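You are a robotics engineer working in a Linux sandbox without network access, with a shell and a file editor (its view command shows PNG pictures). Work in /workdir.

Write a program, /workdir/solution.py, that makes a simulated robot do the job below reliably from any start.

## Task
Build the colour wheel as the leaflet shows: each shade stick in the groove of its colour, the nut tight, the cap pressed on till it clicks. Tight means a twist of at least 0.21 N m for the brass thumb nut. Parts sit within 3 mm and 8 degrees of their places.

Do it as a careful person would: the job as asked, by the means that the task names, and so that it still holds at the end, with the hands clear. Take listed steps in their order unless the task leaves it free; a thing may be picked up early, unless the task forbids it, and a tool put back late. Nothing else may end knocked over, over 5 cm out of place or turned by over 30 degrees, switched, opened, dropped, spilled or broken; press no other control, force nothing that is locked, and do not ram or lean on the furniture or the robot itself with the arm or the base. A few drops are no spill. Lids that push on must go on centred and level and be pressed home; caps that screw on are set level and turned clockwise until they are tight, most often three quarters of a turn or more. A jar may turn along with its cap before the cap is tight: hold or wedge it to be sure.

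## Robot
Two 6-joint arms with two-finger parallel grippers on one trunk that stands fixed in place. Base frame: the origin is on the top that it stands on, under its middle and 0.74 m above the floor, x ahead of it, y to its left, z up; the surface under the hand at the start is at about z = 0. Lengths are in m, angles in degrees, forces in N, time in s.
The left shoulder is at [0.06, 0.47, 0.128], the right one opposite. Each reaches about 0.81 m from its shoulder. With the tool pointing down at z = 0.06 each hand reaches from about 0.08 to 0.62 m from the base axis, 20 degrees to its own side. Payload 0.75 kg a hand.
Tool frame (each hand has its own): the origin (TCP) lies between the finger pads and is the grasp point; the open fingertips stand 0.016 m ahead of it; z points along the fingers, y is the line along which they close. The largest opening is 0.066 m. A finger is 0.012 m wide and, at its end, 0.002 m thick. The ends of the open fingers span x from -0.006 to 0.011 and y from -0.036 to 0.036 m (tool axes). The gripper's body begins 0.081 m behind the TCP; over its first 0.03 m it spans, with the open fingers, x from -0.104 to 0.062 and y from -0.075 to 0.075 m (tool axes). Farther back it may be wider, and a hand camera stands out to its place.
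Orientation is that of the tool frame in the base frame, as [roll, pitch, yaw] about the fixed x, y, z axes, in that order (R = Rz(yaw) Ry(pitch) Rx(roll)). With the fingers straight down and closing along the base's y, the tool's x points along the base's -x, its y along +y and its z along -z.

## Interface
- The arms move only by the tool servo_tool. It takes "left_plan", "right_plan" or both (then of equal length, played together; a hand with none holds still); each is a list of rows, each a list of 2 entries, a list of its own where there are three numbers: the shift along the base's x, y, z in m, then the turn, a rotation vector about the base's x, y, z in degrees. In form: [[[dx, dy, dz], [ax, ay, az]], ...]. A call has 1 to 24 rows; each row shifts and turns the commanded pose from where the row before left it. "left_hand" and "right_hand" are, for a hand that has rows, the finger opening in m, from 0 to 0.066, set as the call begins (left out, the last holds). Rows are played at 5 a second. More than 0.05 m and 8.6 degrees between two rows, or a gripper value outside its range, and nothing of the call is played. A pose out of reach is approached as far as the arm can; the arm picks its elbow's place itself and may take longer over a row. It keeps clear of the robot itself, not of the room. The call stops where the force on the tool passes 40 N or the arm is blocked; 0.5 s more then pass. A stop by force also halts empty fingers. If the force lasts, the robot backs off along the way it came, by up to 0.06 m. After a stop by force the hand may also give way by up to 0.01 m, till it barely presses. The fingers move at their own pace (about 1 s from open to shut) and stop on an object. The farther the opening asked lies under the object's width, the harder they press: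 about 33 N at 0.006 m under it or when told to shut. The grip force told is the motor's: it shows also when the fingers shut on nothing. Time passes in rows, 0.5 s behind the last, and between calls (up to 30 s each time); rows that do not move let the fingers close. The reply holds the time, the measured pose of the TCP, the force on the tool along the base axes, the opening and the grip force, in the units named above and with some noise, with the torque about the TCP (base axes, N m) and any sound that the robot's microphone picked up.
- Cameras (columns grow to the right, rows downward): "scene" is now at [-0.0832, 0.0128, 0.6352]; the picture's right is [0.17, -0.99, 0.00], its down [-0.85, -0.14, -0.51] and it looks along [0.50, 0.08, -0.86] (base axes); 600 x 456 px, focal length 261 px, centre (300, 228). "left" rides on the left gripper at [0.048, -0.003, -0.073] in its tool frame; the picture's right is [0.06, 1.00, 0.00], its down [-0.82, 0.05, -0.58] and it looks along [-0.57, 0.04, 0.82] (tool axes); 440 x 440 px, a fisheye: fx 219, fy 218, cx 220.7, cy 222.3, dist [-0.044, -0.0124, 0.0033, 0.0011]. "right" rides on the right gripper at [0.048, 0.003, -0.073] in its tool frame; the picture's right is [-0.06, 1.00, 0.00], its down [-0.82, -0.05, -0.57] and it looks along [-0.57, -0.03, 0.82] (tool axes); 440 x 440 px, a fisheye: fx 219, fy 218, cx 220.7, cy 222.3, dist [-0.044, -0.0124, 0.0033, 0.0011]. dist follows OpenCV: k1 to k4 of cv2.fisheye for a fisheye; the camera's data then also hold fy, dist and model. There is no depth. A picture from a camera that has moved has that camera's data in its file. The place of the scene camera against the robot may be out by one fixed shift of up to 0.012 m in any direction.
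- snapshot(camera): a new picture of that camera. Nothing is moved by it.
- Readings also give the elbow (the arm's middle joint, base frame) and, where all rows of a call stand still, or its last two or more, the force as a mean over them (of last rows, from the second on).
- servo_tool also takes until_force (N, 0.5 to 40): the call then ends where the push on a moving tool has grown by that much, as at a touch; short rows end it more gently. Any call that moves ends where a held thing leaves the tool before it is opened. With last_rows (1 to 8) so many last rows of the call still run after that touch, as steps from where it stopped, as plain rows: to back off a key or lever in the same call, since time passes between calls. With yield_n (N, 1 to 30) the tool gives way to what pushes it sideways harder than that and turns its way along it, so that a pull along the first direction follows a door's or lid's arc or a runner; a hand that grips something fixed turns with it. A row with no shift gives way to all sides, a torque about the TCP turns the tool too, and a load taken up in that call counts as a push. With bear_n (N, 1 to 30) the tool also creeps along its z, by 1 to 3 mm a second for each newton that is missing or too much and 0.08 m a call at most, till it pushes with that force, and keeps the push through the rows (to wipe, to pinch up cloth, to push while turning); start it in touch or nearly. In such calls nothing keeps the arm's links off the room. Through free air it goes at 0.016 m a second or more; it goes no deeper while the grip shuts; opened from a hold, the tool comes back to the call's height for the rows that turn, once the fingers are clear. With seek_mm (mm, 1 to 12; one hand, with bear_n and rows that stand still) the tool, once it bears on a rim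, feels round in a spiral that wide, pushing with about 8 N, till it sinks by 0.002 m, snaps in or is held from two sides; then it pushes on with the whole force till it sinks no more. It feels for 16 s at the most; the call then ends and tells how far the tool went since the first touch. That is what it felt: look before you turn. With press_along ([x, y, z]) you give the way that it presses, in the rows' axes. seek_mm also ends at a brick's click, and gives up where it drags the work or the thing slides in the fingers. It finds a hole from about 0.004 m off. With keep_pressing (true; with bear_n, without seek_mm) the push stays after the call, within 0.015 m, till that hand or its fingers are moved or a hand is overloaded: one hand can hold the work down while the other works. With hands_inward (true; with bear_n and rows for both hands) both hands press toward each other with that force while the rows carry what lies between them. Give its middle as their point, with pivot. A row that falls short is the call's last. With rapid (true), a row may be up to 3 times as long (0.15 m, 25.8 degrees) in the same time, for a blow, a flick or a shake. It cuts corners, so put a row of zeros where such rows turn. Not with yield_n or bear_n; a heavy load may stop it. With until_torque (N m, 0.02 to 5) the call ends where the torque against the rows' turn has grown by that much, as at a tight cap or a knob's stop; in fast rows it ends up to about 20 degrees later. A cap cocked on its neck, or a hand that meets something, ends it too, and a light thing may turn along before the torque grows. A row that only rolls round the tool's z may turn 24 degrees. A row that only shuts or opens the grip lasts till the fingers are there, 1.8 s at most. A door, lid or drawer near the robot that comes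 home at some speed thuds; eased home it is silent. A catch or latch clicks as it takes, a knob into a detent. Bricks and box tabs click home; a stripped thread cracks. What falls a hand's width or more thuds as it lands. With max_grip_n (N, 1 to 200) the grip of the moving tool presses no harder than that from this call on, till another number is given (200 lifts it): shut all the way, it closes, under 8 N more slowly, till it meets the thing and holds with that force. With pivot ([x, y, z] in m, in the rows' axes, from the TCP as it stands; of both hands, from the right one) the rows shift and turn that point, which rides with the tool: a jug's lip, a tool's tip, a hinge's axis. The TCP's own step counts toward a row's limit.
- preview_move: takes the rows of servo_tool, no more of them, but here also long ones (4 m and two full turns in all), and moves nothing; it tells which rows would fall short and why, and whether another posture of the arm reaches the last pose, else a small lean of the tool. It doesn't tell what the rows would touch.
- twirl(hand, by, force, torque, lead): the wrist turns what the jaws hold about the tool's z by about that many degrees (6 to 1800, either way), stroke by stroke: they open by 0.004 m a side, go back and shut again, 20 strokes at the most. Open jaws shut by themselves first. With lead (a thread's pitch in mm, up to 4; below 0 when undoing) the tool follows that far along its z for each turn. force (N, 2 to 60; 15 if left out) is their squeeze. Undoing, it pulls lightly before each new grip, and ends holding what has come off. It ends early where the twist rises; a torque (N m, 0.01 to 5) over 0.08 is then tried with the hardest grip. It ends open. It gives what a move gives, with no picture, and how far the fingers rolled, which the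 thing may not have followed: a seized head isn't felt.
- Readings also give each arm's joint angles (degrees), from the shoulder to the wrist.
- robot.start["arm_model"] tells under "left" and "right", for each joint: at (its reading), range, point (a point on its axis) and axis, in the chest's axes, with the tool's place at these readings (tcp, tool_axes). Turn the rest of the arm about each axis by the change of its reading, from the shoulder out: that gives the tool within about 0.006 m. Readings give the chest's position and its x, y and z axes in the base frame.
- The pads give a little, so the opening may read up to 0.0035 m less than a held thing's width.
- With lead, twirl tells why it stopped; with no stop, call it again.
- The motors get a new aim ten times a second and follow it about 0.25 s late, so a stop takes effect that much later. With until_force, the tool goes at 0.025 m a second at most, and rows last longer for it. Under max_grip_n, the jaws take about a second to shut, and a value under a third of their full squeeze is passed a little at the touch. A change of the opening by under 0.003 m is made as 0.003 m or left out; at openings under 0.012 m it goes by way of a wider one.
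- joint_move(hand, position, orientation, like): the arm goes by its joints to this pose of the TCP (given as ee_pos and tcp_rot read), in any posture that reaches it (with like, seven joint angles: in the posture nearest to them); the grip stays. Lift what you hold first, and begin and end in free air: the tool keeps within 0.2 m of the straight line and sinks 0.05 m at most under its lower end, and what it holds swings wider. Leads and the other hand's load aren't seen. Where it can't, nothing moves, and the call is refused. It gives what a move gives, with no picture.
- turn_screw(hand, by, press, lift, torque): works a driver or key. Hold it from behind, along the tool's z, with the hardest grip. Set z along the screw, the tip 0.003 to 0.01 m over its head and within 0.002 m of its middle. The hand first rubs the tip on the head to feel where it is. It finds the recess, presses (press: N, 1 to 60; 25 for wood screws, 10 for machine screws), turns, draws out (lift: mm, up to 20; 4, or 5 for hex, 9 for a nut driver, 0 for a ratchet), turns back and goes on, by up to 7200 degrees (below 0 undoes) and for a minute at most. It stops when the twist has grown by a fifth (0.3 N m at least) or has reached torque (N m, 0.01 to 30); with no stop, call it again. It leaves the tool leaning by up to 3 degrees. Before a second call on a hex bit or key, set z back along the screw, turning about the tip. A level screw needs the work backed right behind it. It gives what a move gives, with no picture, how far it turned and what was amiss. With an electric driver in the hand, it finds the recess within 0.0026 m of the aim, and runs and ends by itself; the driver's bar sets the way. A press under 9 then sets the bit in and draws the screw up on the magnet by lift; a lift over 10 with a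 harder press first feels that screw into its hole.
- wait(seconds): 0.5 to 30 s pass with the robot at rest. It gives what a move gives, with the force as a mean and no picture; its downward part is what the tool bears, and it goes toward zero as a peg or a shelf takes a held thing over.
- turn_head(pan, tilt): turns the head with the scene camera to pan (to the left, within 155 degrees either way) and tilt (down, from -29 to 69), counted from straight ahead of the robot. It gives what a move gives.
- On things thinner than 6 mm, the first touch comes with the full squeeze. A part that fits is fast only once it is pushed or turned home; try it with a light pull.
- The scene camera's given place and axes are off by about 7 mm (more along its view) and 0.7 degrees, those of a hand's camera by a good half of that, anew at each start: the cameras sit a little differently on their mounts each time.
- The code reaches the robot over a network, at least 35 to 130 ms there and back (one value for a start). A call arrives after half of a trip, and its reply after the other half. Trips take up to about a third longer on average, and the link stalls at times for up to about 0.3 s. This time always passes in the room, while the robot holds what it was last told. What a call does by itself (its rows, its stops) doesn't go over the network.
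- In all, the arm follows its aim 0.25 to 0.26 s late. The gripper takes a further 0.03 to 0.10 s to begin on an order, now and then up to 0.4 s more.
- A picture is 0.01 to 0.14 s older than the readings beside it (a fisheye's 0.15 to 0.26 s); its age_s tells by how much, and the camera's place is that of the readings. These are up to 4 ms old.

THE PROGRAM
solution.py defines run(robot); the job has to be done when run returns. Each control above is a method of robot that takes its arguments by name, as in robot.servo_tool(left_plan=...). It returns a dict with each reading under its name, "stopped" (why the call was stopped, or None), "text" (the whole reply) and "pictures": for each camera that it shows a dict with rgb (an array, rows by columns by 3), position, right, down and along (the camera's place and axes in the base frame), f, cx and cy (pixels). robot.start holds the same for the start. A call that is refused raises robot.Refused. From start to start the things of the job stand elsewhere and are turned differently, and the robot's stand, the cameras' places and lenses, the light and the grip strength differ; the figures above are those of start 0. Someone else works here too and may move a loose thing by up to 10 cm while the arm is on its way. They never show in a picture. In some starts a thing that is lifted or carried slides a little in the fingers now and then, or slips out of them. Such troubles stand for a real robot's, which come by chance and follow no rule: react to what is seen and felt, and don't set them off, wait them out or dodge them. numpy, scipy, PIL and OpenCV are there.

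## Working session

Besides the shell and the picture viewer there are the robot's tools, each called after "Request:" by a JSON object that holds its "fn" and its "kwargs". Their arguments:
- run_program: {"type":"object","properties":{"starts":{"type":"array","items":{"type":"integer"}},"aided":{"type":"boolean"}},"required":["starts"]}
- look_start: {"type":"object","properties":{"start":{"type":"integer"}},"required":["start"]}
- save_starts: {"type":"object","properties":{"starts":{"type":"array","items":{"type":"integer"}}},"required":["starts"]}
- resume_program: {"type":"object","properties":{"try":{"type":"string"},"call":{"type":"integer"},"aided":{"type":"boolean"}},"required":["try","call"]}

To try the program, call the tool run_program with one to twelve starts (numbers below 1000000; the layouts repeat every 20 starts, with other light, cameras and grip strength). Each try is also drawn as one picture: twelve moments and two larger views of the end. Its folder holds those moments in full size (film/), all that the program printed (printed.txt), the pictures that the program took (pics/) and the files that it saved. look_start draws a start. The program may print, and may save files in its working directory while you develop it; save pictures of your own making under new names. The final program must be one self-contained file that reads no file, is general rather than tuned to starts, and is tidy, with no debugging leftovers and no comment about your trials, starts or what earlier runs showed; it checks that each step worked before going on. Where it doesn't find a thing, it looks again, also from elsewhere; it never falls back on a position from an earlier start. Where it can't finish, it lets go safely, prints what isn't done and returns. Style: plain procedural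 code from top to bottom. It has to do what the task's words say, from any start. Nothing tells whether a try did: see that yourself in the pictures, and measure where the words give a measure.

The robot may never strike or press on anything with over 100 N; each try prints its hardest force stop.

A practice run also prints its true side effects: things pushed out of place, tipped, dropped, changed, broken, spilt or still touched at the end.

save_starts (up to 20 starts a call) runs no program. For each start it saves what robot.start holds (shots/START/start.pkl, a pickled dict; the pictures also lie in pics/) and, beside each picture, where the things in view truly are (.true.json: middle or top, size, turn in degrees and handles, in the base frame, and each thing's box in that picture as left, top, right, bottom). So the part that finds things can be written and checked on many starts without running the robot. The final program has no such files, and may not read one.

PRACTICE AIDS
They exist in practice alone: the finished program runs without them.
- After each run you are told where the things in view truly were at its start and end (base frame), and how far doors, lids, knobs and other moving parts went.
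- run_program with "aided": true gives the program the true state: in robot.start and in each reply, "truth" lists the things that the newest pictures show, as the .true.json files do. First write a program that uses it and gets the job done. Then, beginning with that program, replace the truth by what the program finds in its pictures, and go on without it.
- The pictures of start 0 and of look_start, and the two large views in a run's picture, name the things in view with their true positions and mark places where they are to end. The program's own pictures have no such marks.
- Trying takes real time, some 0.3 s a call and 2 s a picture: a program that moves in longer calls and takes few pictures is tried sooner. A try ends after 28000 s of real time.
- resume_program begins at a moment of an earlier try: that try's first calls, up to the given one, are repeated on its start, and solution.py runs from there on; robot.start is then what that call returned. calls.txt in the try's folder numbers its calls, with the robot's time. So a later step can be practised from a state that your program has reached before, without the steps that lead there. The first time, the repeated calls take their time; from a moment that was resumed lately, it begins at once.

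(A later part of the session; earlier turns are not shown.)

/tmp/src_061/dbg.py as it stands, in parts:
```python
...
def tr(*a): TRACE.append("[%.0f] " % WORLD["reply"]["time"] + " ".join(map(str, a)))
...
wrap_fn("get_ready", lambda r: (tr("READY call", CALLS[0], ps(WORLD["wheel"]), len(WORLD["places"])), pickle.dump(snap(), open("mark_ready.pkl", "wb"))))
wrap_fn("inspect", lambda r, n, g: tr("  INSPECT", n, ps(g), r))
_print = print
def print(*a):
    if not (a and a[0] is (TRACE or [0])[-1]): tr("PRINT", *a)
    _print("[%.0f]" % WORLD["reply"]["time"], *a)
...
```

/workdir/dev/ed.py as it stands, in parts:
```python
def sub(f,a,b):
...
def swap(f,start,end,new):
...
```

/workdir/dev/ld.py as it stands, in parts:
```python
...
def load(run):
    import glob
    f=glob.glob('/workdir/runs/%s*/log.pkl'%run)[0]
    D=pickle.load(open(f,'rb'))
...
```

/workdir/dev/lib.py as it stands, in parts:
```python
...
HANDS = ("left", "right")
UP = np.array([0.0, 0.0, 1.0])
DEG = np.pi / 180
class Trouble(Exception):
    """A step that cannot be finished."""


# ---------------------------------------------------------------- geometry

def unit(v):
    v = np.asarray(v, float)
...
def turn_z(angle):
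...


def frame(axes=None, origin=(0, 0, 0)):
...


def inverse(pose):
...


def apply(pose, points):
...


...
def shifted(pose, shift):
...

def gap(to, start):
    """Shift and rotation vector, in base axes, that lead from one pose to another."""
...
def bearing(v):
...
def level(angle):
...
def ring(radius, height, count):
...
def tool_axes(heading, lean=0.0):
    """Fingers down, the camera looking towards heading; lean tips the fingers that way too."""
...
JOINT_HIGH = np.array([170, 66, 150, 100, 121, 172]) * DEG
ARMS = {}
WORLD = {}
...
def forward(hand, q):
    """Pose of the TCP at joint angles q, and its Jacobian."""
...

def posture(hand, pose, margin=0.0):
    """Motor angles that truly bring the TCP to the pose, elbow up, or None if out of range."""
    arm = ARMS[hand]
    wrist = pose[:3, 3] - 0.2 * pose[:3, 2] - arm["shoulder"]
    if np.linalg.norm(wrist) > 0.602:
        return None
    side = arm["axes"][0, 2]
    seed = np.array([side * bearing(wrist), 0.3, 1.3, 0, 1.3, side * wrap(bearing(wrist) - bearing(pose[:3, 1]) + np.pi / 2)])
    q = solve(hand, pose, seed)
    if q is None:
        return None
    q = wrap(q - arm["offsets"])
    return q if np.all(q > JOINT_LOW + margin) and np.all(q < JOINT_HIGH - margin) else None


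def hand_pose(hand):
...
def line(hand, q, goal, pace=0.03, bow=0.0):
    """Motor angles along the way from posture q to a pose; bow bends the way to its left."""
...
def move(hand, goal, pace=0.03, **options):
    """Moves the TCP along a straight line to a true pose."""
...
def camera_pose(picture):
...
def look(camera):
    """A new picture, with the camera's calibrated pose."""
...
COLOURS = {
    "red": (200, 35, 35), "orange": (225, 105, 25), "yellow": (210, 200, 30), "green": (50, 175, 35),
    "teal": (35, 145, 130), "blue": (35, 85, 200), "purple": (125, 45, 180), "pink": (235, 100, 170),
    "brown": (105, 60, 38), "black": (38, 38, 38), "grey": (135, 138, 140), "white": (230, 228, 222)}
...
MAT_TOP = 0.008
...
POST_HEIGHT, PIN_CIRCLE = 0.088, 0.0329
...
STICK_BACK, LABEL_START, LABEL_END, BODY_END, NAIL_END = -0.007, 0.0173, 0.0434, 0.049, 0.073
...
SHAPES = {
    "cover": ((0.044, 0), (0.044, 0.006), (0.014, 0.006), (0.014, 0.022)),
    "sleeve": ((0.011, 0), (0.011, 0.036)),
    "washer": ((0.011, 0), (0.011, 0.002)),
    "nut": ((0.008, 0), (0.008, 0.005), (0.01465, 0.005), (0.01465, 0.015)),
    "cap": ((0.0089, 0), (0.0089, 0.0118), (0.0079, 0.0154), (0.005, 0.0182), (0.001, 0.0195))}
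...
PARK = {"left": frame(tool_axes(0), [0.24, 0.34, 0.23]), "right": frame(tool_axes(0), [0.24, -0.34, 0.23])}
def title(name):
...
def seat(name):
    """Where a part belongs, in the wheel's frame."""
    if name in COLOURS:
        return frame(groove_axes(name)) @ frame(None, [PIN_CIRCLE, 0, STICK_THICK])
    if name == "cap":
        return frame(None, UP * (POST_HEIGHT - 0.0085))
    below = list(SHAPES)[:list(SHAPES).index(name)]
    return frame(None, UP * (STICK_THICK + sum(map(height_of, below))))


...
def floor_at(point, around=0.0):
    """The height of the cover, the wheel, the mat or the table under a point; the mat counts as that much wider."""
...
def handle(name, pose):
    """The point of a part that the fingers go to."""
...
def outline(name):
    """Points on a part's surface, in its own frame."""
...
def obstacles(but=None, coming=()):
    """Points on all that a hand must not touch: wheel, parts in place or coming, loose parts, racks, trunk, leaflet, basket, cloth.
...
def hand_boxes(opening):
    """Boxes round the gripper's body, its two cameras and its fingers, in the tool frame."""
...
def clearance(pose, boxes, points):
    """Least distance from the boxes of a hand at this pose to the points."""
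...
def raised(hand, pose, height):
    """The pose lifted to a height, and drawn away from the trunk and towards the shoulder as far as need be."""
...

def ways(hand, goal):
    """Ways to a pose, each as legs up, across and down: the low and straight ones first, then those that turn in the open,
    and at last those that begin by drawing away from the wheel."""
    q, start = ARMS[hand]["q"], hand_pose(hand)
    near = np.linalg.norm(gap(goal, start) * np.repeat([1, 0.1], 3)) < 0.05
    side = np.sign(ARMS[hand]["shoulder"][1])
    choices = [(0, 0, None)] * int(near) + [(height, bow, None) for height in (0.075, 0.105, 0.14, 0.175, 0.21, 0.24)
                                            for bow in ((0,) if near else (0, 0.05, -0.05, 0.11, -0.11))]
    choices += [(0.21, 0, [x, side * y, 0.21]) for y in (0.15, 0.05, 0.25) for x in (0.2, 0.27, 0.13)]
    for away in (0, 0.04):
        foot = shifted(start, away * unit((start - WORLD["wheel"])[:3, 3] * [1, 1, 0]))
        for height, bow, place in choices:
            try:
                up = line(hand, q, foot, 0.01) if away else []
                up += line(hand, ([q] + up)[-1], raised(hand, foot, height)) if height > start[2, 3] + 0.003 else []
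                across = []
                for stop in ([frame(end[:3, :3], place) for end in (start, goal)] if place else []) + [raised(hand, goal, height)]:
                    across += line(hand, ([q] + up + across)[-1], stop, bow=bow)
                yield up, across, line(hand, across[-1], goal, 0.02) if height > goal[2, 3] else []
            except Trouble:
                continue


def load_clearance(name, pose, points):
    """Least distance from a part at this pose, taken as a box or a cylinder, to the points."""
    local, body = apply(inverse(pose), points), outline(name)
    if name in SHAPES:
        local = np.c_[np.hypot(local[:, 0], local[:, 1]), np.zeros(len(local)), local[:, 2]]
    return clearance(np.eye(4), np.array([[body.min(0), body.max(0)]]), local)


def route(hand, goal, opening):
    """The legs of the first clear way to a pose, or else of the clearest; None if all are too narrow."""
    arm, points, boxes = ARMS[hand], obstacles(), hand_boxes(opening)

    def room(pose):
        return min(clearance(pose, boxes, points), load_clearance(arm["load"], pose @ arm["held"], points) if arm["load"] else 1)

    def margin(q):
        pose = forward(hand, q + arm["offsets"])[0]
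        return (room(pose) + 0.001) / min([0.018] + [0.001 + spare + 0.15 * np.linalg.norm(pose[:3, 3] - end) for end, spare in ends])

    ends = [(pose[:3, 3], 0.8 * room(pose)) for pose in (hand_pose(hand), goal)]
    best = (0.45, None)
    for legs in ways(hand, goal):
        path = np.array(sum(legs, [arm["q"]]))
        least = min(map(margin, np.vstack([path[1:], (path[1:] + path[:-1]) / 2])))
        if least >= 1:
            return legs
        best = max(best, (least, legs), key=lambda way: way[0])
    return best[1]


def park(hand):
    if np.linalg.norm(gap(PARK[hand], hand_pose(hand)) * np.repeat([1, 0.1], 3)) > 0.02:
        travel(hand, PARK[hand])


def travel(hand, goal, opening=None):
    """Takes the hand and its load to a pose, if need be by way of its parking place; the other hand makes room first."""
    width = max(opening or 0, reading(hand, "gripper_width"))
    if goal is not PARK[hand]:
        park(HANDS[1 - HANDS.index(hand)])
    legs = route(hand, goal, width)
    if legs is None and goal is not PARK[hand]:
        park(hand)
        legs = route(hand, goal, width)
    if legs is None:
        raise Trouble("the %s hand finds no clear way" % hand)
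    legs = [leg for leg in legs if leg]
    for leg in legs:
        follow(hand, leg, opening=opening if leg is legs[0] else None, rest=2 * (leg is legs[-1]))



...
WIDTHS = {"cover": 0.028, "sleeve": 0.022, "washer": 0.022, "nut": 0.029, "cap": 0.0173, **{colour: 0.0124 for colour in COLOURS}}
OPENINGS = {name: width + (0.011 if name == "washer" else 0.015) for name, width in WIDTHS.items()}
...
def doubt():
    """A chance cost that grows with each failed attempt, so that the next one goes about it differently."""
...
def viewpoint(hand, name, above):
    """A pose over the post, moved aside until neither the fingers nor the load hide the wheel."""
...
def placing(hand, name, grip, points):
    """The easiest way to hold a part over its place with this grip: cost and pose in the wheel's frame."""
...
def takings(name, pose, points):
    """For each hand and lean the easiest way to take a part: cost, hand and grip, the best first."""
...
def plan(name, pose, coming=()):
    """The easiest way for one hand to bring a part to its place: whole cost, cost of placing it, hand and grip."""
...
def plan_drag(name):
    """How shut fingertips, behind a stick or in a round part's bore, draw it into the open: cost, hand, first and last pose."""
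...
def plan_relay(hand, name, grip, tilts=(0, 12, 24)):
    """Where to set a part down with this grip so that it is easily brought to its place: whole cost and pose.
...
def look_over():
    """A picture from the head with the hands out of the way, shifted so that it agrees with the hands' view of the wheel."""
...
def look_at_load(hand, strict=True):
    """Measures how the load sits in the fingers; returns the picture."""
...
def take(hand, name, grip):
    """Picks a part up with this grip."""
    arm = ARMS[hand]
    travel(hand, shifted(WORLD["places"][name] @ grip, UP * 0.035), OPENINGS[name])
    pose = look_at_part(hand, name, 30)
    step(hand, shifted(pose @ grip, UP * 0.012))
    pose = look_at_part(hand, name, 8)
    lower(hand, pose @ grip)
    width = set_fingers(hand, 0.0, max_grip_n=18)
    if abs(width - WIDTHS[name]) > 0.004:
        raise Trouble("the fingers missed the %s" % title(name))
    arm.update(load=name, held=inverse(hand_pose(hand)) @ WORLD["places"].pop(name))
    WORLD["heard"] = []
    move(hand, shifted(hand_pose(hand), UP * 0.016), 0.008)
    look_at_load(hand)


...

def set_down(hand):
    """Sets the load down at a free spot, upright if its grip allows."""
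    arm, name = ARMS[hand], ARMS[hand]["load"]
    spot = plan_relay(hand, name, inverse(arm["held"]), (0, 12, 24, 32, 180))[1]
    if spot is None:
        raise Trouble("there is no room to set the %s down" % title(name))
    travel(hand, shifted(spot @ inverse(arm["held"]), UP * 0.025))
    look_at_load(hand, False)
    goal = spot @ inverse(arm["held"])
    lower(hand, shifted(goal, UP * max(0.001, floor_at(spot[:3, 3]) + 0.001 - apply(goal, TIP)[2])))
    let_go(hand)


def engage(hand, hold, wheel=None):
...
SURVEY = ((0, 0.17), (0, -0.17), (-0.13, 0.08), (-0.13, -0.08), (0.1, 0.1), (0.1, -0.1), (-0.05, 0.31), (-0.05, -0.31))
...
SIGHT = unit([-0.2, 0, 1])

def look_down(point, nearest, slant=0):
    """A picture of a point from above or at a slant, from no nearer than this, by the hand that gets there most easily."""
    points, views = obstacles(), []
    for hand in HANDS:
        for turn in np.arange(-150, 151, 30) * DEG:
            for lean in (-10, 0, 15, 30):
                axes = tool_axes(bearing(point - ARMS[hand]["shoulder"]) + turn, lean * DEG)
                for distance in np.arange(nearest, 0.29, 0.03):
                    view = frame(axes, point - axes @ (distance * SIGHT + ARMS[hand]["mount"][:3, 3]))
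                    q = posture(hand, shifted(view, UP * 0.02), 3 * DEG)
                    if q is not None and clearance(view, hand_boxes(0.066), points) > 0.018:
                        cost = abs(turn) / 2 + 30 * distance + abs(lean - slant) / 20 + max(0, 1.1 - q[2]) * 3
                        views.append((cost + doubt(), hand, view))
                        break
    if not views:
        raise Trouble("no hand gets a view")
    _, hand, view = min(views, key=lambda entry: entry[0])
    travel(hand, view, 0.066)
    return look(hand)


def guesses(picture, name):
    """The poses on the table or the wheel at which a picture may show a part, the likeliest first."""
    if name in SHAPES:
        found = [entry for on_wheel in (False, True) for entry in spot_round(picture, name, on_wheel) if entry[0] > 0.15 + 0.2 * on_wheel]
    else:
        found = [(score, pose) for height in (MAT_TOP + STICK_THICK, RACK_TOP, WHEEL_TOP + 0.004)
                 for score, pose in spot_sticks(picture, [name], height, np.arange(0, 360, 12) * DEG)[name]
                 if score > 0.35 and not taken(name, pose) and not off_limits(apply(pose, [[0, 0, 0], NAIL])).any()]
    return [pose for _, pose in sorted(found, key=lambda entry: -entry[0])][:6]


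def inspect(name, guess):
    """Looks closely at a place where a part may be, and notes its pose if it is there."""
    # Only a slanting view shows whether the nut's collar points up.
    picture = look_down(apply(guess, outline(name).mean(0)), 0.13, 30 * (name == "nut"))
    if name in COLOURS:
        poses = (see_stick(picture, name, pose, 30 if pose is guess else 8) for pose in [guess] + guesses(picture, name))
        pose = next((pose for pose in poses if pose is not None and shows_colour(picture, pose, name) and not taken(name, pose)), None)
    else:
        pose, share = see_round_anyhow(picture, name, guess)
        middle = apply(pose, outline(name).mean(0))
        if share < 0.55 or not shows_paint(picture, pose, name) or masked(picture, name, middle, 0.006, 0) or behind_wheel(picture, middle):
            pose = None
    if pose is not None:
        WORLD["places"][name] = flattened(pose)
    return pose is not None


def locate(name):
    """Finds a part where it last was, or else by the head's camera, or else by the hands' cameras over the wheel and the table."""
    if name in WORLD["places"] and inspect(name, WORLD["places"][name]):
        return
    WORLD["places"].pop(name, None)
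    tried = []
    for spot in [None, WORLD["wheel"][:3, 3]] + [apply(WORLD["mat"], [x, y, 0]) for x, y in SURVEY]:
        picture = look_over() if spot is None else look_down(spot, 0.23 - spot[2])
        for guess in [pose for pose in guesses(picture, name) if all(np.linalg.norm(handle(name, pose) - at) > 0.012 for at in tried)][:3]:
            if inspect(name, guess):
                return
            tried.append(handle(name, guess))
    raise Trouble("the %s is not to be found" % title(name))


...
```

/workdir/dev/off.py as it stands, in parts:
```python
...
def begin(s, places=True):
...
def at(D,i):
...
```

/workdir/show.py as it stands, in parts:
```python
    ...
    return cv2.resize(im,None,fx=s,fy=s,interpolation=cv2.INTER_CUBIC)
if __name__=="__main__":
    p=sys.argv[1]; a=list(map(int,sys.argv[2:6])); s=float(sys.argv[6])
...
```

```bash
cd /workdir && cat src/j_ready.py dev/ed.py dev/off.py dev/t_route.py
```

```text
# Views of the wheel: turn from the shoulder's bearing, distance back, height and lean; the last ones are spares.
VIEWS = ((0, 0.11, 0.19, 0), (0, 0.03, 0.19, 25), (-50, 0.11, 0.17, 0), (-65, 0.1, 0.11, 0), (0, 0.1, 0.1, 0), (0, 0.12, 0.11, -15),
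         (0, 0.08, 0.11, 25), (60, 0.1, 0.11, 0), (50, 0.07, 0.16, 15), (35, 0.08, 0.11, 25), (35, 0.12, 0.11, -15), (-35, 0.08, 0.11, 25),
         (-35, 0.12, 0.11, -15), (95, 0.1, 0.13, 0), (-95, 0.1, 0.13, 0), (20, 0.05, 0.2, 0))


def look_over():
    """A picture from the head with the hands out of the way, shifted so that it agrees with the hands' view of the wheel."""
    for hand in HANDS:
        park(hand)
    picture = look("scene")
    picture["pose"] = shifted(picture["pose"], WORLD["shift"])
    return picture


def calibrate_hand(hand):
    """Shows the wheel to a hand's camera from several sides; tells whether it was seen often enough."""
    seen = 0
    for turn, back, height, lean in VIEWS:
        centre = WORLD["wheel"][:3, 3]
        heading = bearing(centre - ARMS[hand]["shoulder"]) + turn * DEG
        goal = frame(tool_axes(heading, lean * DEG), np.r_[centre[:2], height] - back * level(heading))
        if seen < 9 and posture(hand, goal, 2 * DEG) is not None and clearance(goal, hand_boxes(0.066), obstacles()) > 0.02:
            travel(hand, goal)
            if add_view(hand):
                seen += 1
                calibrate()
    return seen >= 4


def taken(name, pose):
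    """Whether another part is known to lie where this one is thought to be."""
    middle = apply(pose, outline(name).mean(0))
    return any(np.linalg.norm(apply(at, outline(other).mean(0)) - middle) < 0.016 for other, at in other_parts(name).items())


def read_rack(hand):
    """Looks down on the sticks on this hand's side of the mat and notes where each colour lies."""
    side = np.sign(ARMS[hand]["shoulder"][1])
    heading = bearing(WORLD["mat"][:3, 0]) + side * 90 * DEG
    travel(hand, frame(tool_axes(heading, -8 * DEG), apply(WORLD["mat"], [0, side * 0.27, 0.14])))
    picture = look(hand)
    missing = [colour for colour in COLOURS if colour not in WORLD["places"]]
    for colour, guesses in spot_sticks(picture, missing, RACK_TOP, [heading]).items():
        for score, guess in guesses:
            likely = score > 0.4 and side * apply(inverse(WORLD["mat"]), guess[:3, 3])[1] > 0.1 and not taken(colour, guess)
            pose = see_stick(picture, colour, guess, 4) if likely else None
            if pose is not None and shows_colour(picture, pose, colour) and not taken(colour, pose):
                WORLD["places"][colour] = pose
                WORLD["rails"].append(apply(pose, [[x, y, -0.005] for x in (0.001, 0.04) for y in (-0.018, -0.006, 0.006, 0.018)]))
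                break


def get_ready():
    """Finds the mat and the wheel, calibrates the hands on the wheel and notes where the parts lie."""
    for hand in HANDS:
        move(hand, PARK[hand])
        step(hand, PARK[hand])
    picture = look("scene")
    for _ in range(3):
        rough = spot_wheel(picture)[0]
        WORLD.update(mat=spot_mat(picture), wheel=rough, views=[])
        for arm in ARMS.values():
            arm.update(offsets=np.zeros(6), mount=arm["told_mount"])
        seen = all(calibrate_hand(hand) for hand in HANDS)
        picture = look_over()
        if seen and np.linalg.norm(gap(spot_wheel(picture)[0], rough) * np.repeat([1, 0.05], 3)) < 0.012:
            break
    else:
        raise Trouble("the wheel is not seen well")
    WORLD["shift"] = (WORLD["wheel"] - rough)[:3, 3] * [1, 1, 0]
    WORLD["mat"] = shifted(WORLD["mat"], WORLD["shift"])
    picture["pose"] = shifted(picture["pose"], WORLD["shift"])
    for hand in HANDS[::-1]:
        read_rack(hand)
    for name in ("cover", "sleeve", "cap", "nut", "washer"):
        WORLD["places"][name] = spot_round(picture, name)[0][1]
def sub(f,a,b):
    f='/workdir/src/'+f; s=open(f).read(); assert s.count(a)==1,(f,a,s.count(a)); open(f,'w').write(s.replace(a,b))
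def swap(f,start,end,new):
    f='/workdir/src/'+f; s=open(f).read(); a=s.index(start); b=s.index(end,a+1) if end else len(s); open(f,'w').write(s[:a]+new+s[b:])
import sys; sys.path.insert(0,'/workdir')
from dev.ld import *
from dev.lib import *
import json, time
class R: pass
def truth(s):
    tr=json.load(open(f'/workdir/shots/{s}/pics/000_scene.true.json')); return tr['things'] if isinstance(tr,dict) else tr
def begin(s, places=True):
    r=R(); r.start=pickle.load(open(f'/workdir/shots/{s}/start.pkl','rb')); set_up(r); P={}
    for t in truth(s):
        w=t['name'].split()
        if w[-1]=='stick': P[w[0]]=frame(turn_z(t['yaw']*DEG),np.r_[t['centre'][:2],0.02])@frame(None,[-0.033,0,0]); yaw=t['yaw'] if w[0]=='red' else locals().get('yaw')
        elif w[-1] in SHAPES: P[w[-1]]=frame(None,np.r_[t['centre'][:2],t['foot_top_z'][0]])
        elif w[-1]=='stand': WORLD['wheel']=frame(turn_z((t['yaw']+90)*DEG),np.r_[t['centre'][:2],0.0475])
    WORLD['mat']=frame(turn_z((yaw-90)*DEG),np.r_[np.mean([P[c][:2,3] for c in COLOURS],0),0])
    if places: WORLD['places']=P
    p=dict(r.start['pictures']['scene']); p['pose']=camera_pose(p); p['image']=p['rgb'].astype(np.float32)
    return p,P
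def at(D,i):
    w,a=pickle.loads(D['log'][i]['state']); WORLD.clear(); WORLD.update(attempt=0, dice=np.random.RandomState(0)); WORLD.update(w); ARMS.update(a); return D['log'][i]['pic']
def draw(im,p,pts,s=1,col=(0,0,255)):
    for u,v in pixels(p,pts): cv2.circle(im,(int(round(((u+.5)*s-.5)*16)),int(round(((v+.5)*s-.5)*16))),10,col,-1,cv2.LINE_AA,4)
from off import *
blob,a=pickle.load(open('../runs/%s/route.pkl'%sys.argv[1],'rb'))
w,ar=pickle.loads(blob); WORLD.update(w); ARMS.update(ar)
def ps(T): return (T[:3,3]*1e3).round(1), Rotation.from_matrix(T[:3,:3]).as_euler('xyz',True).round(1)
hand,goal,op=a; print(hand,ps(goal),op, ps(hand_pose(hand)), ARMS[hand]['q']/DEG, posture(hand,goal)/DEG)
pts=obstacles(); B=hand_boxes(op); arm=ARMS[hand]
def show(path):
    print([round(1e3*clearance(forward(hand,q+arm['offsets'])[0],B,pts)) for q in path])
for h in (0.14,0.24):
    up=line(hand,arm['q'],raised(hand,hand_pose(hand),h)); ac=line(hand,up[-1],raised(hand,goal,h)); print(h,ps(raised(hand,hand_pose(hand),h)),ps(raised(hand,goal,h))); show(up); show(ac)
t=time.time()
try:
    for leg in route(hand,goal,op): show(leg)
except Trouble as e: print(e)
print(time.time()-t)
```

```bash
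cd /workdir && ls runs/*/log.pkl | tr '\n' ' '; ls shots | tr '\n' ' '; cat > dev/elbow.py <<'EOF'
from off import *
import glob
begin(0)
for run in sorted(glob.glob("/workdir/runs/06[12]_*") + glob.glob("/workdir/runs/04[01]_*")):
    txt = ""
    for h in HANDS:
        o = []
        for f in glob.glob(run + "/pics/*_%s.json" % h):
            q = posture(h, camera_pose(json.load(open(f))) @ inverse(ARMS[h]["mount"]), -5 * DEG)
            if q is not None: o.append(-0.306 * np.sin(q[1] + 0.197) * np.sin(q[0]))
        if o: txt += "  %s %s" % (h, np.sort(o)[::-1][:3].round(3))
    print(run[14:], txt)
EOF
cd dev && python3 elbow.py
```

```text
runs/003_start0/log.pkl runs/005_start0/log.pkl runs/005_start1/log.pkl runs/005_start4/log.pkl runs/006_start0/log.pkl runs/007_start0/log.pkl runs/008_start0/log.pkl runs/010_start0/log.pkl runs/013_start0/log.pkl runs/013_start3/log.pkl runs/013_start7/log.pkl runs/014_start0/log.pkl runs/015_start0/log.pkl runs/015_start5/log.pkl runs/015_start7/log.pkl runs/016_start0/log.pkl runs/017_start0/log.pkl runs/017_start5/log.pkl runs/017_start7/log.pkl runs/018_start0/log.pkl runs/018_start5/log.pkl runs/020_start23/log.pkl runs/022_start0/log.pkl runs/023_start0/log.pkl runs/024_start0/log.pkl runs/025_start0/log.pkl runs/026_start0/log.pkl runs/027_start0/log.pkl runs/028_start0/log.pkl runs/030_start0/log.pkl runs/032_start50/log.pkl runs/033_start50/log.pkl runs/034_start46/log.pkl runs/035_start46/log.pkl runs/037_start46/log.pkl runs/038_start46/log.pkl runs/042_start117/log.pkl runs/043_start117/log.pkl runs/044_start117/log.pkl runs/045_start116/log.pkl runs/046_start116/log.pkl runs/047_start116/log.pkl runs/049_start117/log.pkl runs/050_start117/log.pkl runs/051_start112/log.pkl runs/052_start112/log.pkl runs/053_start112/log.pkl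 runs/054_start112/log.pkl runs/055_start112/log.pkl runs/056_start112/log.pkl runs/057_start112/log.pkl runs/058_start112/log.pkl runs/059_start116/log.pkl runs/060_start116/log.pkl 0 1 10 11 12 13 14 15 16 17 18 19 2 3 4 5 6 7 8 9 040_start101 
040_start103 
040_start104 
040_start106 
040_start107 
040_start109 
040_start110 
040_start131 
041_start112 
041_start113 
041_start115 
041_start116 
041_start117 
041_start118 
041_start119 
041_start123 
041_start125 
061_start200   left [-0.01 -0.01 -0.02]  right [-0.02 -0.03 -0.04]
061_start203   left [0.03 0.02 0.02]  right [ 0.01 -0.   -0.02]
061_start206   left [-0.01 -0.03 -0.04]  right [0.04 0.02 0.02]
061_start209   left [-0.05 -0.06 -0.07]  right [-0.02 -0.02 -0.02]
061_start212   left [-0.02 -0.03 -0.03]  right [-0.04 -0.05 -0.06]
061_start217   left [-0.01 -0.01 -0.02]  right [-0.02 -0.03 -0.04]
062_start321   left [-0.03 -0.03 -0.04]  right [-0.04 -0.04 -0.04]
062_start342   left [ 0.01 -0.01 -0.01]  right [-0.04 -0.04 -0.05]
062_start364   left [-0.01 -0.01 -0.02]  right [-0.02 -0.02 -0.03]
062_start385   left [-0.06 -0.07 -0.07]  right [-0.02 -0.03 -0.03]
062_start407   left [0.04 0.02 0.02]  right [0.02 0.02 0.01]
062_start428   left [-0.01 -0.01 -0.02]  right [-0.02 -0.03 -0.04]
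062_start451   left [-0.01 -0.02 -0.03]  right [-0.02 -0.03 -0.04]
```

```bash
cd /workdir/dev && python3 - <<'EOF'
from ed import *
sub("a_geom.py", '''    """A step that cannot be finished."""
''', '''    """A step that cannot be finished."""


class NoWay(Trouble):
    """A place that a hand cannot get to."""
''')
sub("b_arm.py", '''def posture(hand, pose, margin=0.0):''', '''def elbow_room(q):
    """How much further the elbow may swing out past the shoulder, where a wall may stand."""
    return 0.06 + 0.306 * np.sin(q[1] + 0.197) * np.sin(q[0])


def posture(hand, pose, margin=0.0):''')
sub("b_arm.py", "np.all(q < JOINT_HIGH - margin) else None", "np.all(q < JOINT_HIGH - margin) and elbow_room(q) > 0 else None")
swap("g_way.py", "def ways(hand, goal):", "def load_clearance", '''def ways(hand, goal, aside):
    """Ways to a pose that begin with a level shift aside, each as legs up, across and down:
    the low and straight ones first, then those that turn in the open."""
    q, start = ARMS[hand]["q"], hand_pose(hand)
    near = np.linalg.norm(gap(goal, start) * np.repeat([1, 0.1], 3)) < 0.05
    side, foot = np.sign(ARMS[hand]["shoulder"][1]), shifted(start, aside)
    choices = [(0, 0, None)] * int(near) + [(height, bow, None) for height in (0.075, 0.105, 0.14, 0.175, 0.21, 0.24)
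                                            for bow in ((0,) if near else (0, 0.05, -0.05, 0.11, -0.11))]
    choices += [(0.21, 0, [x, side * y, 0.21]) for y in (0.15, 0.05, 0.25) for x in (0.2, 0.27, 0.13)]
    for height, bow, place in choices:
        try:
            up = line(hand, q, foot, 0.005) + line(hand, q, foot)[-1:] if aside.any() else []
            up += line(hand, ([q] + up)[-1], raised(hand, foot, height), 0.03 - 0.02 * aside.any()) if height > start[2, 3] + 0.003 else []
            across = []
            for stop in ([frame(end[:3, :3], place) for end in (start, goal)] if place else []) + [raised(hand, goal, height)]:
                across += line(hand, ([q] + up + across)[-1], stop, bow=bow)
            yield up, across, line(hand, across[-1], goal, 0.02) if height > goal[2, 3] else []
        except Trouble:
            continue


''')
swap("g_way.py", "def route(hand, goal, opening):", "def park(hand):", '''def route(hand, goal, opening):
    """The legs of the first clear way to a pose, or else of the clearest; None if all are too narrow.
    From under something that overhangs, the way first leads out to where there is most room to rise."""
    arm, points, boxes, start = ARMS[hand], obstacles(), hand_boxes(opening), hand_pose(hand)

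    def room(pose):
        return min(clearance(pose, boxes, points), load_clearance(arm["load"], pose @ arm["held"], points) if arm["load"] else 1)

    def margin(pose):
        return (room(pose) + 0.001) / min([0.018] + [0.001 + spare + 0.15 * np.linalg.norm(pose[:3, 3] - end) for end, spare in ends])

    def headroom(aside):
        stations = [aside / 2] + [aside + UP * z for z in np.arange(0, 0.07, 0.01)]
        return min(margin(shifted(start, at)) for at in stations) if posture(hand, shifted(start, aside)) is not None else 0

    ends = [(pose[:3, 3], 0.8 * room(pose)) for pose in (start, goal)]
    best = (0.45, None)
    for asides in ([np.zeros(3)], np.vstack([ring(size, 0, 16) for size in (0.012, 0.024, 0.036, 0.05)])):
        for legs in ways(hand, goal, max(asides, key=headroom)):
            path = np.array(sum(legs, [arm["q"]]))
            poses = (forward(hand, q + arm["offsets"])[0] for q in np.vstack([path[1:], (path[1:] + path[:-1]) / 2]))
            least = min(map(margin, poses)) if min(map(elbow_room, path[1:])) > -0.01 else 0
            if least >= 1:
                return legs
            best = max(best, (least, legs), key=lambda way: way[0])
    return best[1]


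''')
sub("g_way.py", 'raise Trouble("the %s hand finds no clear way" % hand)', 'raise NoWay("the %s hand finds no clear way" % hand)')
sub("k_sticks.py", '''    move(hand, shifted(hand_pose(hand), UP * 0.016), 0.008)
    look_at_load(hand)
''', '''    rise = next((z for z in (0.016, 0.011) if load_clearance(name, shifted(pose, UP * z), obstacles()) > 0.005), 0.007)
    move(hand, shifted(hand_pose(hand), UP * rise), 0.008)
    look_at_load(hand)
''')
swap("k_sticks.py", "def set_down(hand):", "    look_at_load(hand, False)", '''def set_down(hand):
    """Sets the load down at a free spot, upright if its grip allows; one that cannot be got out goes back where it lay."""
    arm, name = ARMS[hand], ARMS[hand]["load"]
    spot = plan_relay(hand, name, inverse(arm["held"]), (0, 12, 24, 32, 180))[1]
    try:
        if spot is None:
            raise NoWay("there is no room to set the %s down" % title(name))
        travel(hand, shifted(spot @ inverse(arm["held"]), UP * 0.025))
    except NoWay:
        spot = arm["taken from"]
        if np.linalg.norm(gap(spot, hand_pose(hand) @ arm["held"])[:3]) > 0.03:
            raise
''')
sub("k_sticks.py", '''    arm.update(load=name, held=inverse(hand_pose(hand)) @ WORLD["places"].pop(name))
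''', '''    arm.update(load=name, held=inverse(hand_pose(hand)) @ pose, source=WORLD["places"].pop(name))
''')
sub("k_sticks.py", 'arm["taken from"]', 'arm["source"]')
swap("l_search.py", "def look_down(", "def guesses(", '''def look_down(point, nearest, slant=0, used=()):
    """A picture of a point from above or at a slant, from no nearer than this, by the hand that gets there most easily.
    It shuns lines of sight that pass close by something, and camera places that were used before."""
    points, views = obstacles(), []
    screens = points[(points[:, 2] > point[2] + 0.02) & (np.linalg.norm((points - point)[:, :2], axis=1) > 0.012)] - point
    for hand in HANDS:
        for turn in np.arange(-150, 151, 30) * DEG:
            for lean in (-10, 0, 15, 30):
                axes = tool_axes(bearing(point - ARMS[hand]["shoulder"]) + turn, lean * DEG)
                hidden = max(0, 0.025 - np.linalg.norm(np.cross(screens, axes @ SIGHT), axis=1).min())
                for distance in np.arange(nearest, 0.29, 0.03):
                    eye = point - distance * axes @ SIGHT
                    view = frame(axes, eye - axes @ ARMS[hand]["mount"][:3, 3])
                    q = posture(hand, shifted(view, UP * 0.02), 3 * DEG)
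                    if q is not None and clearance(view, hand_boxes(0.066), points) > 0.018:
                        cost = abs(turn) / 2 + 30 * distance + abs(lean - slant) / 20 + max(0, 1.1 - q[2]) * 3 + 200 * hidden
                        views.append((cost + 3 * any(np.linalg.norm(eye - other) < 0.07 for other in used) + doubt(), hand, view))
                        break
    if not views:
        raise NoWay("no hand gets a view")
    _, hand, view = min(views, key=lambda entry: entry[0])
    travel(hand, view, 0.066)
    return look(hand)


''')
swap("l_search.py", "def inspect(name, guess):", "    if name in COLOURS:\n        poses", '''def eyes_on(name, guess, tried):
    """The camera places from which a guess has already been looked at."""
    return [eye for at, eye in tried if np.linalg.norm(handle(name, guess) - at) < 0.012]


def inspect(name, guess, tried):
    """Looks closely at a place where a part may be, and notes its pose if it is there."""
    try:
        # Only a slanting view shows whether the nut's collar points up.
        picture = look_down(apply(guess, outline(name).mean(0)), 0.13, 30 * (name == "nut"), eyes_on(name, guess, tried))
    except NoWay:
        return False
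    tried.append((handle(name, guess), picture["pose"][:3, 3]))
''')
swap("l_search.py", "def locate(name):", None, '''def locate(name):
    """Finds a part where it last was, or else by the head's camera, or else by the hands' cameras over the wheel and the table."""
    tried = []
    if name in WORLD["places"] and inspect(name, WORLD["places"][name], tried):
        return
    WORLD["places"].pop(name, None)
    for spot in [None, WORLD["wheel"][:3, 3]] + [apply(WORLD["mat"], [x, y, 0]) for x, y in SURVEY]:
        picture = look_over() if spot is None else look_down(spot, 0.23 - spot[2])
        fresh = [pose for rank, pose in enumerate(guesses(picture, name)) if len(eyes_on(name, pose, tried)) < (1 if rank else 3)]
        if any(inspect(name, guess, tried) for guess in fresh[:3]):
            return
    raise Trouble("the %s is not to be found" % title(name))
''')
sub("dbg.py", 'lambda r, n, g: tr("  INSPECT"', 'lambda r, n, g, t: tr("  INSPECT"')
EOF
cd /workdir && cat src/[a-w]_*.py > dev/lib.py && cat > dev/t_esc.py <<'EOF'
from off import *
import dev.lib as L
def ps(T): return (T[:3,3]*1e3).round(0), Rotation.from_matrix(T[:3,:3]).as_euler('xyz',True).round(0)
p, P = begin(4)
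WORLD["wheel"] = frame(turn_z(87*DEG), [0.234, 0.044, 0.0475]); WORLD["built"] = list(COLOURS)
WORLD["places"] = {"sleeve": frame(None, [0.429, 0.037, 0.008]), "washer": frame(None, [0.315, -0.14, 0.016]), "nut": frame(None, [0.27, 0.16, 0.008])}
for xy in ([0.347, 0.066], [0.353, 0.068], [0.34, 0.07], [0.33,0.1]):
    pose = frame(None, np.r_[xy, MAT_TOP]); WORLD["places"]["cover"] = pose
    for h in HANDS: ARMS[h].update(load=None, q=posture(h, PARK[h]))
    cost, _, hand, grip = plan("cover", pose); print(xy, round(cost, 1), hand)
    if hand is None: continue
    hold = placing(hand, "cover", grip, obstacles("cover"))[1]
    WORLD["places"].pop("cover")
    rise = next((z for z in (0.016, 0.011) if load_clearance("cover", shifted(pose, UP * z), obstacles()) > 0.005), 0.007)
    arm = ARMS[hand]; arm.update(load="cover", held=inverse(grip), q=posture(hand, shifted(pose @ grip, UP * rise)))
    goal = viewpoint(hand, "cover", shifted(WORLD["wheel"] @ hold @ grip, UP * 0.02))
    t = time.time(); legs = route(hand, goal, 0.028); print(" rise", rise, "time %.1f" % (time.time() - t), None if legs is None else [len(l) for l in legs])
    if legs:
        pts = obstacles()
        for q in legs[0]:
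            T = forward(hand, q)[0]; print("   ", ps(T @ arm["held"])[0], round(1e3 * clearance(T, hand_boxes(0.028), pts)), round(1e3 * load_clearance("cover", T @ arm["held"], pts)))
EOF
cd dev && python3 t_esc.py
```

```text
[0.347, 0.066] 4.7 left
 rise 0.011 time 4.3 None
[0.353, 0.068] 2.1 left
 rise 0.011 time 3.2 [15, 6, 0]
    [357.  72.  19.] 11 8
    [360.  75.  19.] 14 8
    [364.  79.  19.] 18 8
    [367.  82.  19.] 23 8
    [371.  86.  19.] 22 8
    [374.  89.  19.] 18 8
    [378.  93.  19.] 16 10
    [381.  96.  19.] 14 12
    [385. 100.  19.] 11 15
    [388. 103.  19.] 9 19
    [388. 103.  19.] 9 19
    [388. 103.  27.] 10 17
    [388. 103.  35.] 12 17
    [388. 103.  43.] 18 17
    [388. 103.  50.] 19 17
[0.34, 0.07] 8.2 left
 rise 0.007 time 4.7 None
[0.33, 0.1] 0.7 left
 rise 0.007 time 1.8 [18, 16, 0]
    [334. 104.  15.] 5 7
    [337. 107.  15.] 8 12
    [341. 111.  15.] 12 12
    [344. 114.  15.] 15 12
    [348. 118.  15.] 18 12
    [351. 121.  15.] 22 12
    [355. 125.  15.] 27 12
    [358. 128.  15.] 30 12
    [362. 132.  15.] 30 14
    [365. 135.  15.] 30 18
    [365. 135.  15.] 30 18
    [365. 135.  24.] 30 13
    [365. 135.  34.] 30 13
    [365. 135.  43.] 30 13
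    [365. 135.  52.] 30 13
    [365. 135.  61.] 30 18
    [365. 135.  71.] 30 25
    [365. 135.  80.] 30 30
```

```bash
cd /workdir/dev && python3 - <<'EOF'
from ed import *
sub("g_way.py", "up = line(hand, q, foot, 0.005) + line(hand, q, foot)[-1:] if", "up = line(hand, q, foot, 0.005) if")
EOF
cd /workdir && cat src/[a-w]_*.py > dev/lib.py && cat > dev/t_esc2.py <<'EOF'
from off import *
def ps(T): return (T[:3,3]*1e3).round(0), Rotation.from_matrix(T[:3,:3]).as_euler('xyz',True).round(0)
p, P = begin(4)
WORLD["wheel"] = frame(turn_z(87*DEG), [0.234, 0.044, 0.0475]); WORLD["built"] = list(COLOURS)
WORLD["places"] = {"sleeve": frame(None, [0.429, 0.037, 0.008]), "washer": frame(None, [0.315, -0.14, 0.016]), "nut": frame(None, [0.27, 0.16, 0.008])}
for xy in ([0.347, 0.066], [0.34, 0.07]):
    pose = frame(None, np.r_[xy, MAT_TOP]); WORLD["places"]["cover"] = pose
    for h in HANDS: ARMS[h].update(load=None, q=posture(h, PARK[h]))
    cost, _, hand, grip = plan("cover", pose); print(xy, round(cost, 1), hand, ps(pose @ grip))
    WORLD["places"].pop("cover"); pts = obstacles(); B = hand_boxes(0.028)
    start = shifted(pose @ grip, UP * 0.011)
    print(" start", clearance(start, B, pts), load_clearance("cover", start @ inverse(grip), pts))
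    for size in (0.012, 0.024, 0.036, 0.05):
        row = []
        for a in ring(size, 0, 16):
            st = [shifted(start, s) for s in [a / 2] + [a + UP * z for z in np.arange(0, 0.07, 0.01)]]
            row.append("%2d/%2d" % (1e3 * min(clearance(T, B, pts) for T in st), 1e3 * min(load_clearance("cover", T @ inverse(grip), pts) for T in st)))
        print(size, " ".join(row))
print(NAIL_END, PIN_CIRCLE)
EOF
cd dev && python3 t_esc2.py
```

```text
[0.347, 0.066] 4.7 left (array([352.,  67.,  32.]), array([-180.,  -20., -165.]))
 start 0.004860088830800277 0.006652279267348621
0.012 10/ 0 10/ 0  8/ 0  6/ 0  4/ 0  1/ 0  0/ 0  0/ 0  0/ 0  0/ 0  0/ 0  0/ 0  2/ 0  5/ 0  8/ 0  9/ 0
0.024  1/ 0  4/ 0  7/ 0  9/ 0  5/ 0  2/ 0  0/ 0  0/ 0  0/ 0  0/ 0  0/ 0  0/ 0  3/ 0  7/ 0  6/ 0  4/ 0
0.036  0/ 0  0/ 8  1/ 0 10/ 0  7/ 0  1/ 0  0/ 0  0/ 0  0/ 0  0/ 0  0/ 0  0/ 0  0/ 0  9/ 0  1/ 0  0/ 0
0.05  0/ 0  0/ 5  0/ 8  6/ 0 12/ 0  0/ 0  0/ 0  0/ 0  0/ 0  0/ 0  0/ 0  0/ 0  0/ 0  7/ 0  0/ 0  0/ 0
[0.34, 0.07] 8.2 left (array([346.,  72.,  31.]), array([-180.,  -30., -165.]))
 start 0.0018514688951507211 0.001510575229337719
0.012  0/ 0  0/ 0  0/ 0  3/ 0  1/ 0  0/ 0  0/ 0  0/ 0  0/ 0  0/ 0  0/ 0  0/ 0  0/ 0  2/ 0  0/ 0  0/ 0
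0.024  0/ 0  0/ 0  0/ 0  0/ 0  3/ 0  1/ 0  0/ 0  0/ 0  0/ 0  0/ 0  0/ 0  0/ 0  0/ 0  1/ 0  0/ 0  0/ 0
0.036  0/ 2  0/ 0  0/ 0  0/ 0  6/ 0  0/ 0  0/ 0  0/ 0  0/ 0  0/ 0  0/ 0  0/ 0  0/ 0  0/ 0  0/ 0  0/ 0
0.05  0/ 0  0/ 8  0/ 4  0/ 0  7/ 0  0/ 0  0/ 0  0/ 0  0/ 0  0/ 0  0/ 0  0/ 0  0/ 0  0/ 0  0/ 0  0/ 0
0.073 0.0329
```

```bash
cd /workdir/dev && python3 - <<'EOF'
from ed import *
sub("g_way.py", '''        stations = [aside / 2] + [aside + UP * z for z in np.arange(0, 0.07, 0.01)]
        return min(margin(shifted(start, at)) for at in stations) if posture(hand, shifted(start, aside)) is not None else 0
''', '''        stations = [aside * share for share in (0.2, 0.4, 0.6, 0.8)] + [aside + UP * z for z in np.arange(0, 0.07, 0.01)]
        return min([1] + [margin(shifted(start, at)) for at in stations]) * (posture(hand, shifted(start, aside)) is not None)
''')
sub("g_way.py", "[ring(size, 0, 16) for size in (0.012, 0.024, 0.036, 0.05)]", "[ring(size, 0, 24) for size in (0.015, 0.03, 0.05, 0.075, 0.1)]")
sub("g_way.py", "line(hand, q, foot, 0.005) if", "line(hand, q, foot, 0.007) if")
EOF
cd /workdir && cat src/[a-w]_*.py > dev/lib.py && cat > dev/t_esc3.py <<'EOF'
"""Parts put at random beside the finished ring of sticks: is there a view, a grip, a way in and a way out?"""
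from off import *
from multiprocessing import Pool
def trial(seed):
    rs = np.random.RandomState(seed); s = rs.randint(20); name = list(SHAPES)[seed % 5]
    p, P = begin(s); order = list(SHAPES)
    WORLD["built"] = list(COLOURS) + order[:order.index(name)]
    WORLD["places"] = {n: P[n] for n in order[order.index(name) + 1:] if n in P}
    r = SHAPES[name][-1][0] if name != "cover" else 0.044
    r = max(x for x, z in SHAPES[name])
    for _ in range(200):
        xy = WORLD["wheel"][:3, 3] + level(rs.rand() * 2 * np.pi) * (0.07 + r + 0.035 * rs.rand()); xy[2] = 0; xy[2] = floor_at(xy)
        if xy[0] > 0.11 and apply(inverse(WORLD["mat"]), xy)[0] < 0.16 - r and all(np.linalg.norm(T[:2, 3] - xy[:2]) > r + 0.025 for T in WORLD["places"].values()): break
    pose = frame(None, xy); WORLD["places"][name] = pose
    head = "%3d L%2d %-6s at %s r=%.3f" % (seed, s, name, xy[:2].round(3), np.linalg.norm((xy - WORLD["wheel"][:3, 3])[:2]))
    for h in HANDS: ARMS[h].update(load=None, q=posture(h, PARK[h]))
    first, hand, grip = takings(name, pose, obstacles(name))[0]
    if hand is None: return head + " no grip; drag " + str(plan_drag(name)[1])
    cost, _, h2, g2 = plan(name, pose)
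    if cost <= first + 3.5: hand, grip = h2, g2
    if route(hand, shifted(pose @ grip, UP * 0.035), 0.066) is None and route(hand, shifted(pose @ grip, UP * 0.035), OPENINGS[name]) is None: return head + " NO WAY IN"
    WORLD["places"].pop(name)
    rise = next((z for z in (0.016, 0.011) if load_clearance(name, shifted(pose, UP * z), obstacles()) > 0.005), 0.007)
    ARMS[hand].update(load=name, held=inverse(grip), q=posture(hand, shifted(pose @ grip, UP * rise)))
    goal = raised(hand, frame((pose @ grip)[:3, :3], [0.25, 0.12 * (1 if hand == "left" else -1), 0.2]), 0)
    goal = goal if posture(hand, goal) is not None else PARK[hand]
    return head + (" ok" if route(hand, goal, WIDTHS[name]) is not None else " NO WAY OUT %.1f" % first)
if __name__ == "__main__":
    with Pool(4) as pool: out = pool.map(trial, range(200))
    print(sum(o.endswith("ok") for o in out), "ok of", len(out)); print("\n".join(o for o in out if not o.endswith("ok")))
EOF
cd dev && nproc && python3 t_esc.py | grep -v "^    " && time OMP_NUM_THREADS=1 python3 t_esc3.py
```

```text
2
[0.347, 0.066] 4.7 left
 rise 0.011 time 4.9 [22, 20, 0]
[0.353, 0.068] 2.1 left
 rise 0.011 time 3.6 [19, 7, 0]
[0.34, 0.07] 8.2 left
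 rise 0.007 time 5.2 [26, 20, 0]
[0.33, 0.1] 0.7 left
 rise 0.007 time 2.1 [15, 16, 0]
116 ok of 200
  6 L10 sleeve at [ 0.35 -0.05] r=0.088 NO WAY OUT 6.1
  7 L15 washer at [0.33 0.09] r=0.092 no grip; drag None
  8 L 3 nut    at [ 0.38 -0.01] r=0.093 no grip; drag None
  9 L 1 cap    at [0.38 0.09] r=0.094 no grip; drag left
 11 L16 sleeve at [ 0.22 -0.08] r=0.088 NO WAY OUT 6.7
 16 L 9 sleeve at [0.33 0.02] r=0.083 no grip; drag None
 19 L14 cap    at [ 0.34 -0.1 ] r=0.088 no grip; drag None
 22 L 4 washer at [0.14 0.06] r=0.096 no grip; drag None
 24 L 2 cap    at [0.34 0.08] r=0.081 no grip; drag None
 26 L 6 sleeve at [0.24 0.04] r=0.101 no grip; drag left
 29 L19 cap    at [0.25 0.03] r=0.081 no grip; drag None
 31 L18 sleeve at [ 0.34 -0.02] r=0.092 no grip; drag right
 34 L 1 cap    at [0.4  0.09] r=0.094 no grip; drag left
 36 L 5 sleeve at [0.46 0.  ] r=0.106 NO WAY OUT 3.6
 37 L15 washer at [0.38 0.07] r=0.099 no grip; drag left
 39 L 9 cap    at [ 0.47 -0.05] r=0.107 no grip; drag None
 41 L 0 sleeve at [ 0.28 -0.08] r=0.092 NO WAY OUT 5.6
 42 L 6 washer at [ 0.29 -0.14] r=0.087 no grip; drag right
 43 L 4 nut    at [0.15 0.05] r=0.088 no grip; drag None
 44 L 3 cap    at [0.37 0.04] r=0.105 no grip; drag left
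 46 L 5 sleeve at [ 0.31 -0.12] r=0.090 no grip; drag right
 49 L10 cap    at [ 0.16 -0.01] r=0.106 no grip; drag left
 53 L 5 nut    at [ 0.27 -0.03] r=0.097 no grip; drag left
 54 L15 cap    at [0.34 0.07] r=0.079 no grip; drag None
 56 L 4 sleeve at [0.18 0.14] r=0.105 NO WAY OUT 2.4
 61 L 3 sleeve at [ 0.34 -0.08] r=0.083 no grip; drag None
 69 L11 cap    at [ 0.21 -0.09] r=0.091 no grip; drag right
 71 L11 sleeve at [ 0.18 -0.09] r=0.085 no grip; drag None
 74 L 9 cap    at [ 0.44 -0.09] r=0.083 no grip; drag None
 76 L 1 sleeve at [ 0.28 -0.01] r=0.082 NO WAY OUT 13.7
 78 L 5 nut    at [ 0.45 -0.12] r=0.105 no grip; drag right
 82 L 3 washer at [0.36 0.03] r=0.095 no grip; drag left
 84 L10 cap    at [ 0.18 -0.06] r=0.096 NO WAY IN
 86 L 0 sleeve at [0.34 0.09] r=0.086 no grip; drag None
 90 L18 cover  at [0.32 0.07] r=0.125 NO WAY OUT 0.1
 91 L18 sleeve at [ 0.35 -0.04] r=0.098 NO WAY OUT 4.6
 96 L 6 sleeve at [ 0.33 -0.1 ] r=0.082 no grip; drag None
 97 L 3 washer at [ 0.38 -0.04] r=0.097 no grip; drag None
 98 L10 nut    at [ 0.18 -0.06] r=0.095 NO WAY IN
104 L 5 cap    at [0.44 0.02] r=0.106 no grip; drag left
106 L14 sleeve at [ 0.3 -0.1] r=0.098 NO WAY OUT 2.9
109 L 6 cap    at [ 0.2  -0.12] r=0.096 no grip; drag right
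111 L12 sleeve at [0.42 0.09] r=0.096 NO WAY OUT 3.1
112 L 4 washer at [ 0.21 -0.04] r=0.092 no grip; drag None
113 L 5 nut    at [0.43 0.01] r=0.089 no grip; drag left
116 L17 sleeve at [ 0.22 -0.  ] r=0.096 NO WAY OUT 3.6
118 L 0 nut    at [0.39 0.06] r=0.092 no grip; drag left
119 L 2 cap    at [0.42 0.09] r=0.111 NO WAY OUT 1.2
123 L13 nut    at [0.25 0.09] r=0.093 no grip; drag left
126 L 6 sleeve at [ 0.35 -0.07] r=0.088 no grip; drag right
127 L 9 washer at [ 0.46 -0.02] r=0.102 no grip; drag None
131 L19 sleeve at [ 0.28 -0.14] r=0.086 no grip; drag None
136 L 9 sleeve at [0.42 0.02] r=0.088 NO WAY OUT 7.6
138 L 9 nut    at [ 0.34 -0.14] r=0.096 no grip; drag right
139 L 4 cap    at [0.27 0.12] r=0.085 no grip; drag left
141 L17 sleeve at [ 0.23 -0.01] r=0.083 NO WAY OUT 13.8
144 L 7 cap    at [0.13 0.06] r=0.080 NO WAY IN
146 L 2 sleeve at [ 0.3  -0.06] r=0.091 no grip; drag right
147 L 8 washer at [ 0.26 -0.06] r=0.082 no grip; drag right
148 L19 nut    at [0.32 0.04] r=0.107 NO WAY OUT 0.4
151 L12 sleeve at [0.4  0.09] r=0.090 no grip; drag left
152 L 7 washer at [ 0.19 -0.08] r=0.082 no grip; drag None
156 L12 sleeve at [ 0.45 -0.05] r=0.096 NO WAY OUT 5.8
158 L14 nut    at [0.39 0.07] r=0.105 no grip; drag left
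159 L11 cap    at [0.2  0.08] r=0.088 NO WAY OUT 10.8
161 L14 sleeve at [0.38 0.05] r=0.081 no grip; drag None
164 L 2 cap    at [0.33 0.08] r=0.089 no grip; drag left
165 L 0 cover  at [ 0.43 -0.01] r=0.116 NO WAY OUT 3.2
166 L 5 sleeve at [0.41 0.03] r=0.092 NO WAY OUT 4.4
167 L 1 washer at [ 0.38 -0.09] r=0.085 no grip; drag None
169 L 3 cap    at [0.36 0.05] r=0.105 no grip; drag left
171 L16 sleeve at [ 0.34 -0.07] r=0.102 no grip; drag right
172 L 9 washer at [0.43 0.01] r=0.092 no grip; drag left
173 L 5 nut    at [ 0.46 -0.04] r=0.100 no grip; drag None
177 L17 washer at [ 0.34 -0.08] r=0.087 no grip; drag right
181 L 1 sleeve at [ 0.28 -0.04] r=0.095 NO WAY OUT 3.8
182 L 8 washer at [0.23 0.04] r=0.096 NO WAY OUT 9.8
183 L 5 nut    at [ 0.34 -0.14] r=0.094 no grip; drag right
184 L14 cap    at [0.32 0.07] r=0.088 no grip; drag None
186 L13 sleeve at [0.35 0.03] r=0.088 no grip; drag None
191 L17 sleeve at [ 0.38 -0.07] r=0.101 no grip; drag right
192 L 2 washer at [0.44 0.06] r=0.098 no grip; drag left
196 L 8 sleeve at [ 0.24 -0.04] r=0.083 NO WAY OUT 13.2
199 L 4 cap    at [0.14 0.  ] r=0.100 no grip; drag None
real	5m18.217s
user	10m26.780s
sys	0m0.135s
```

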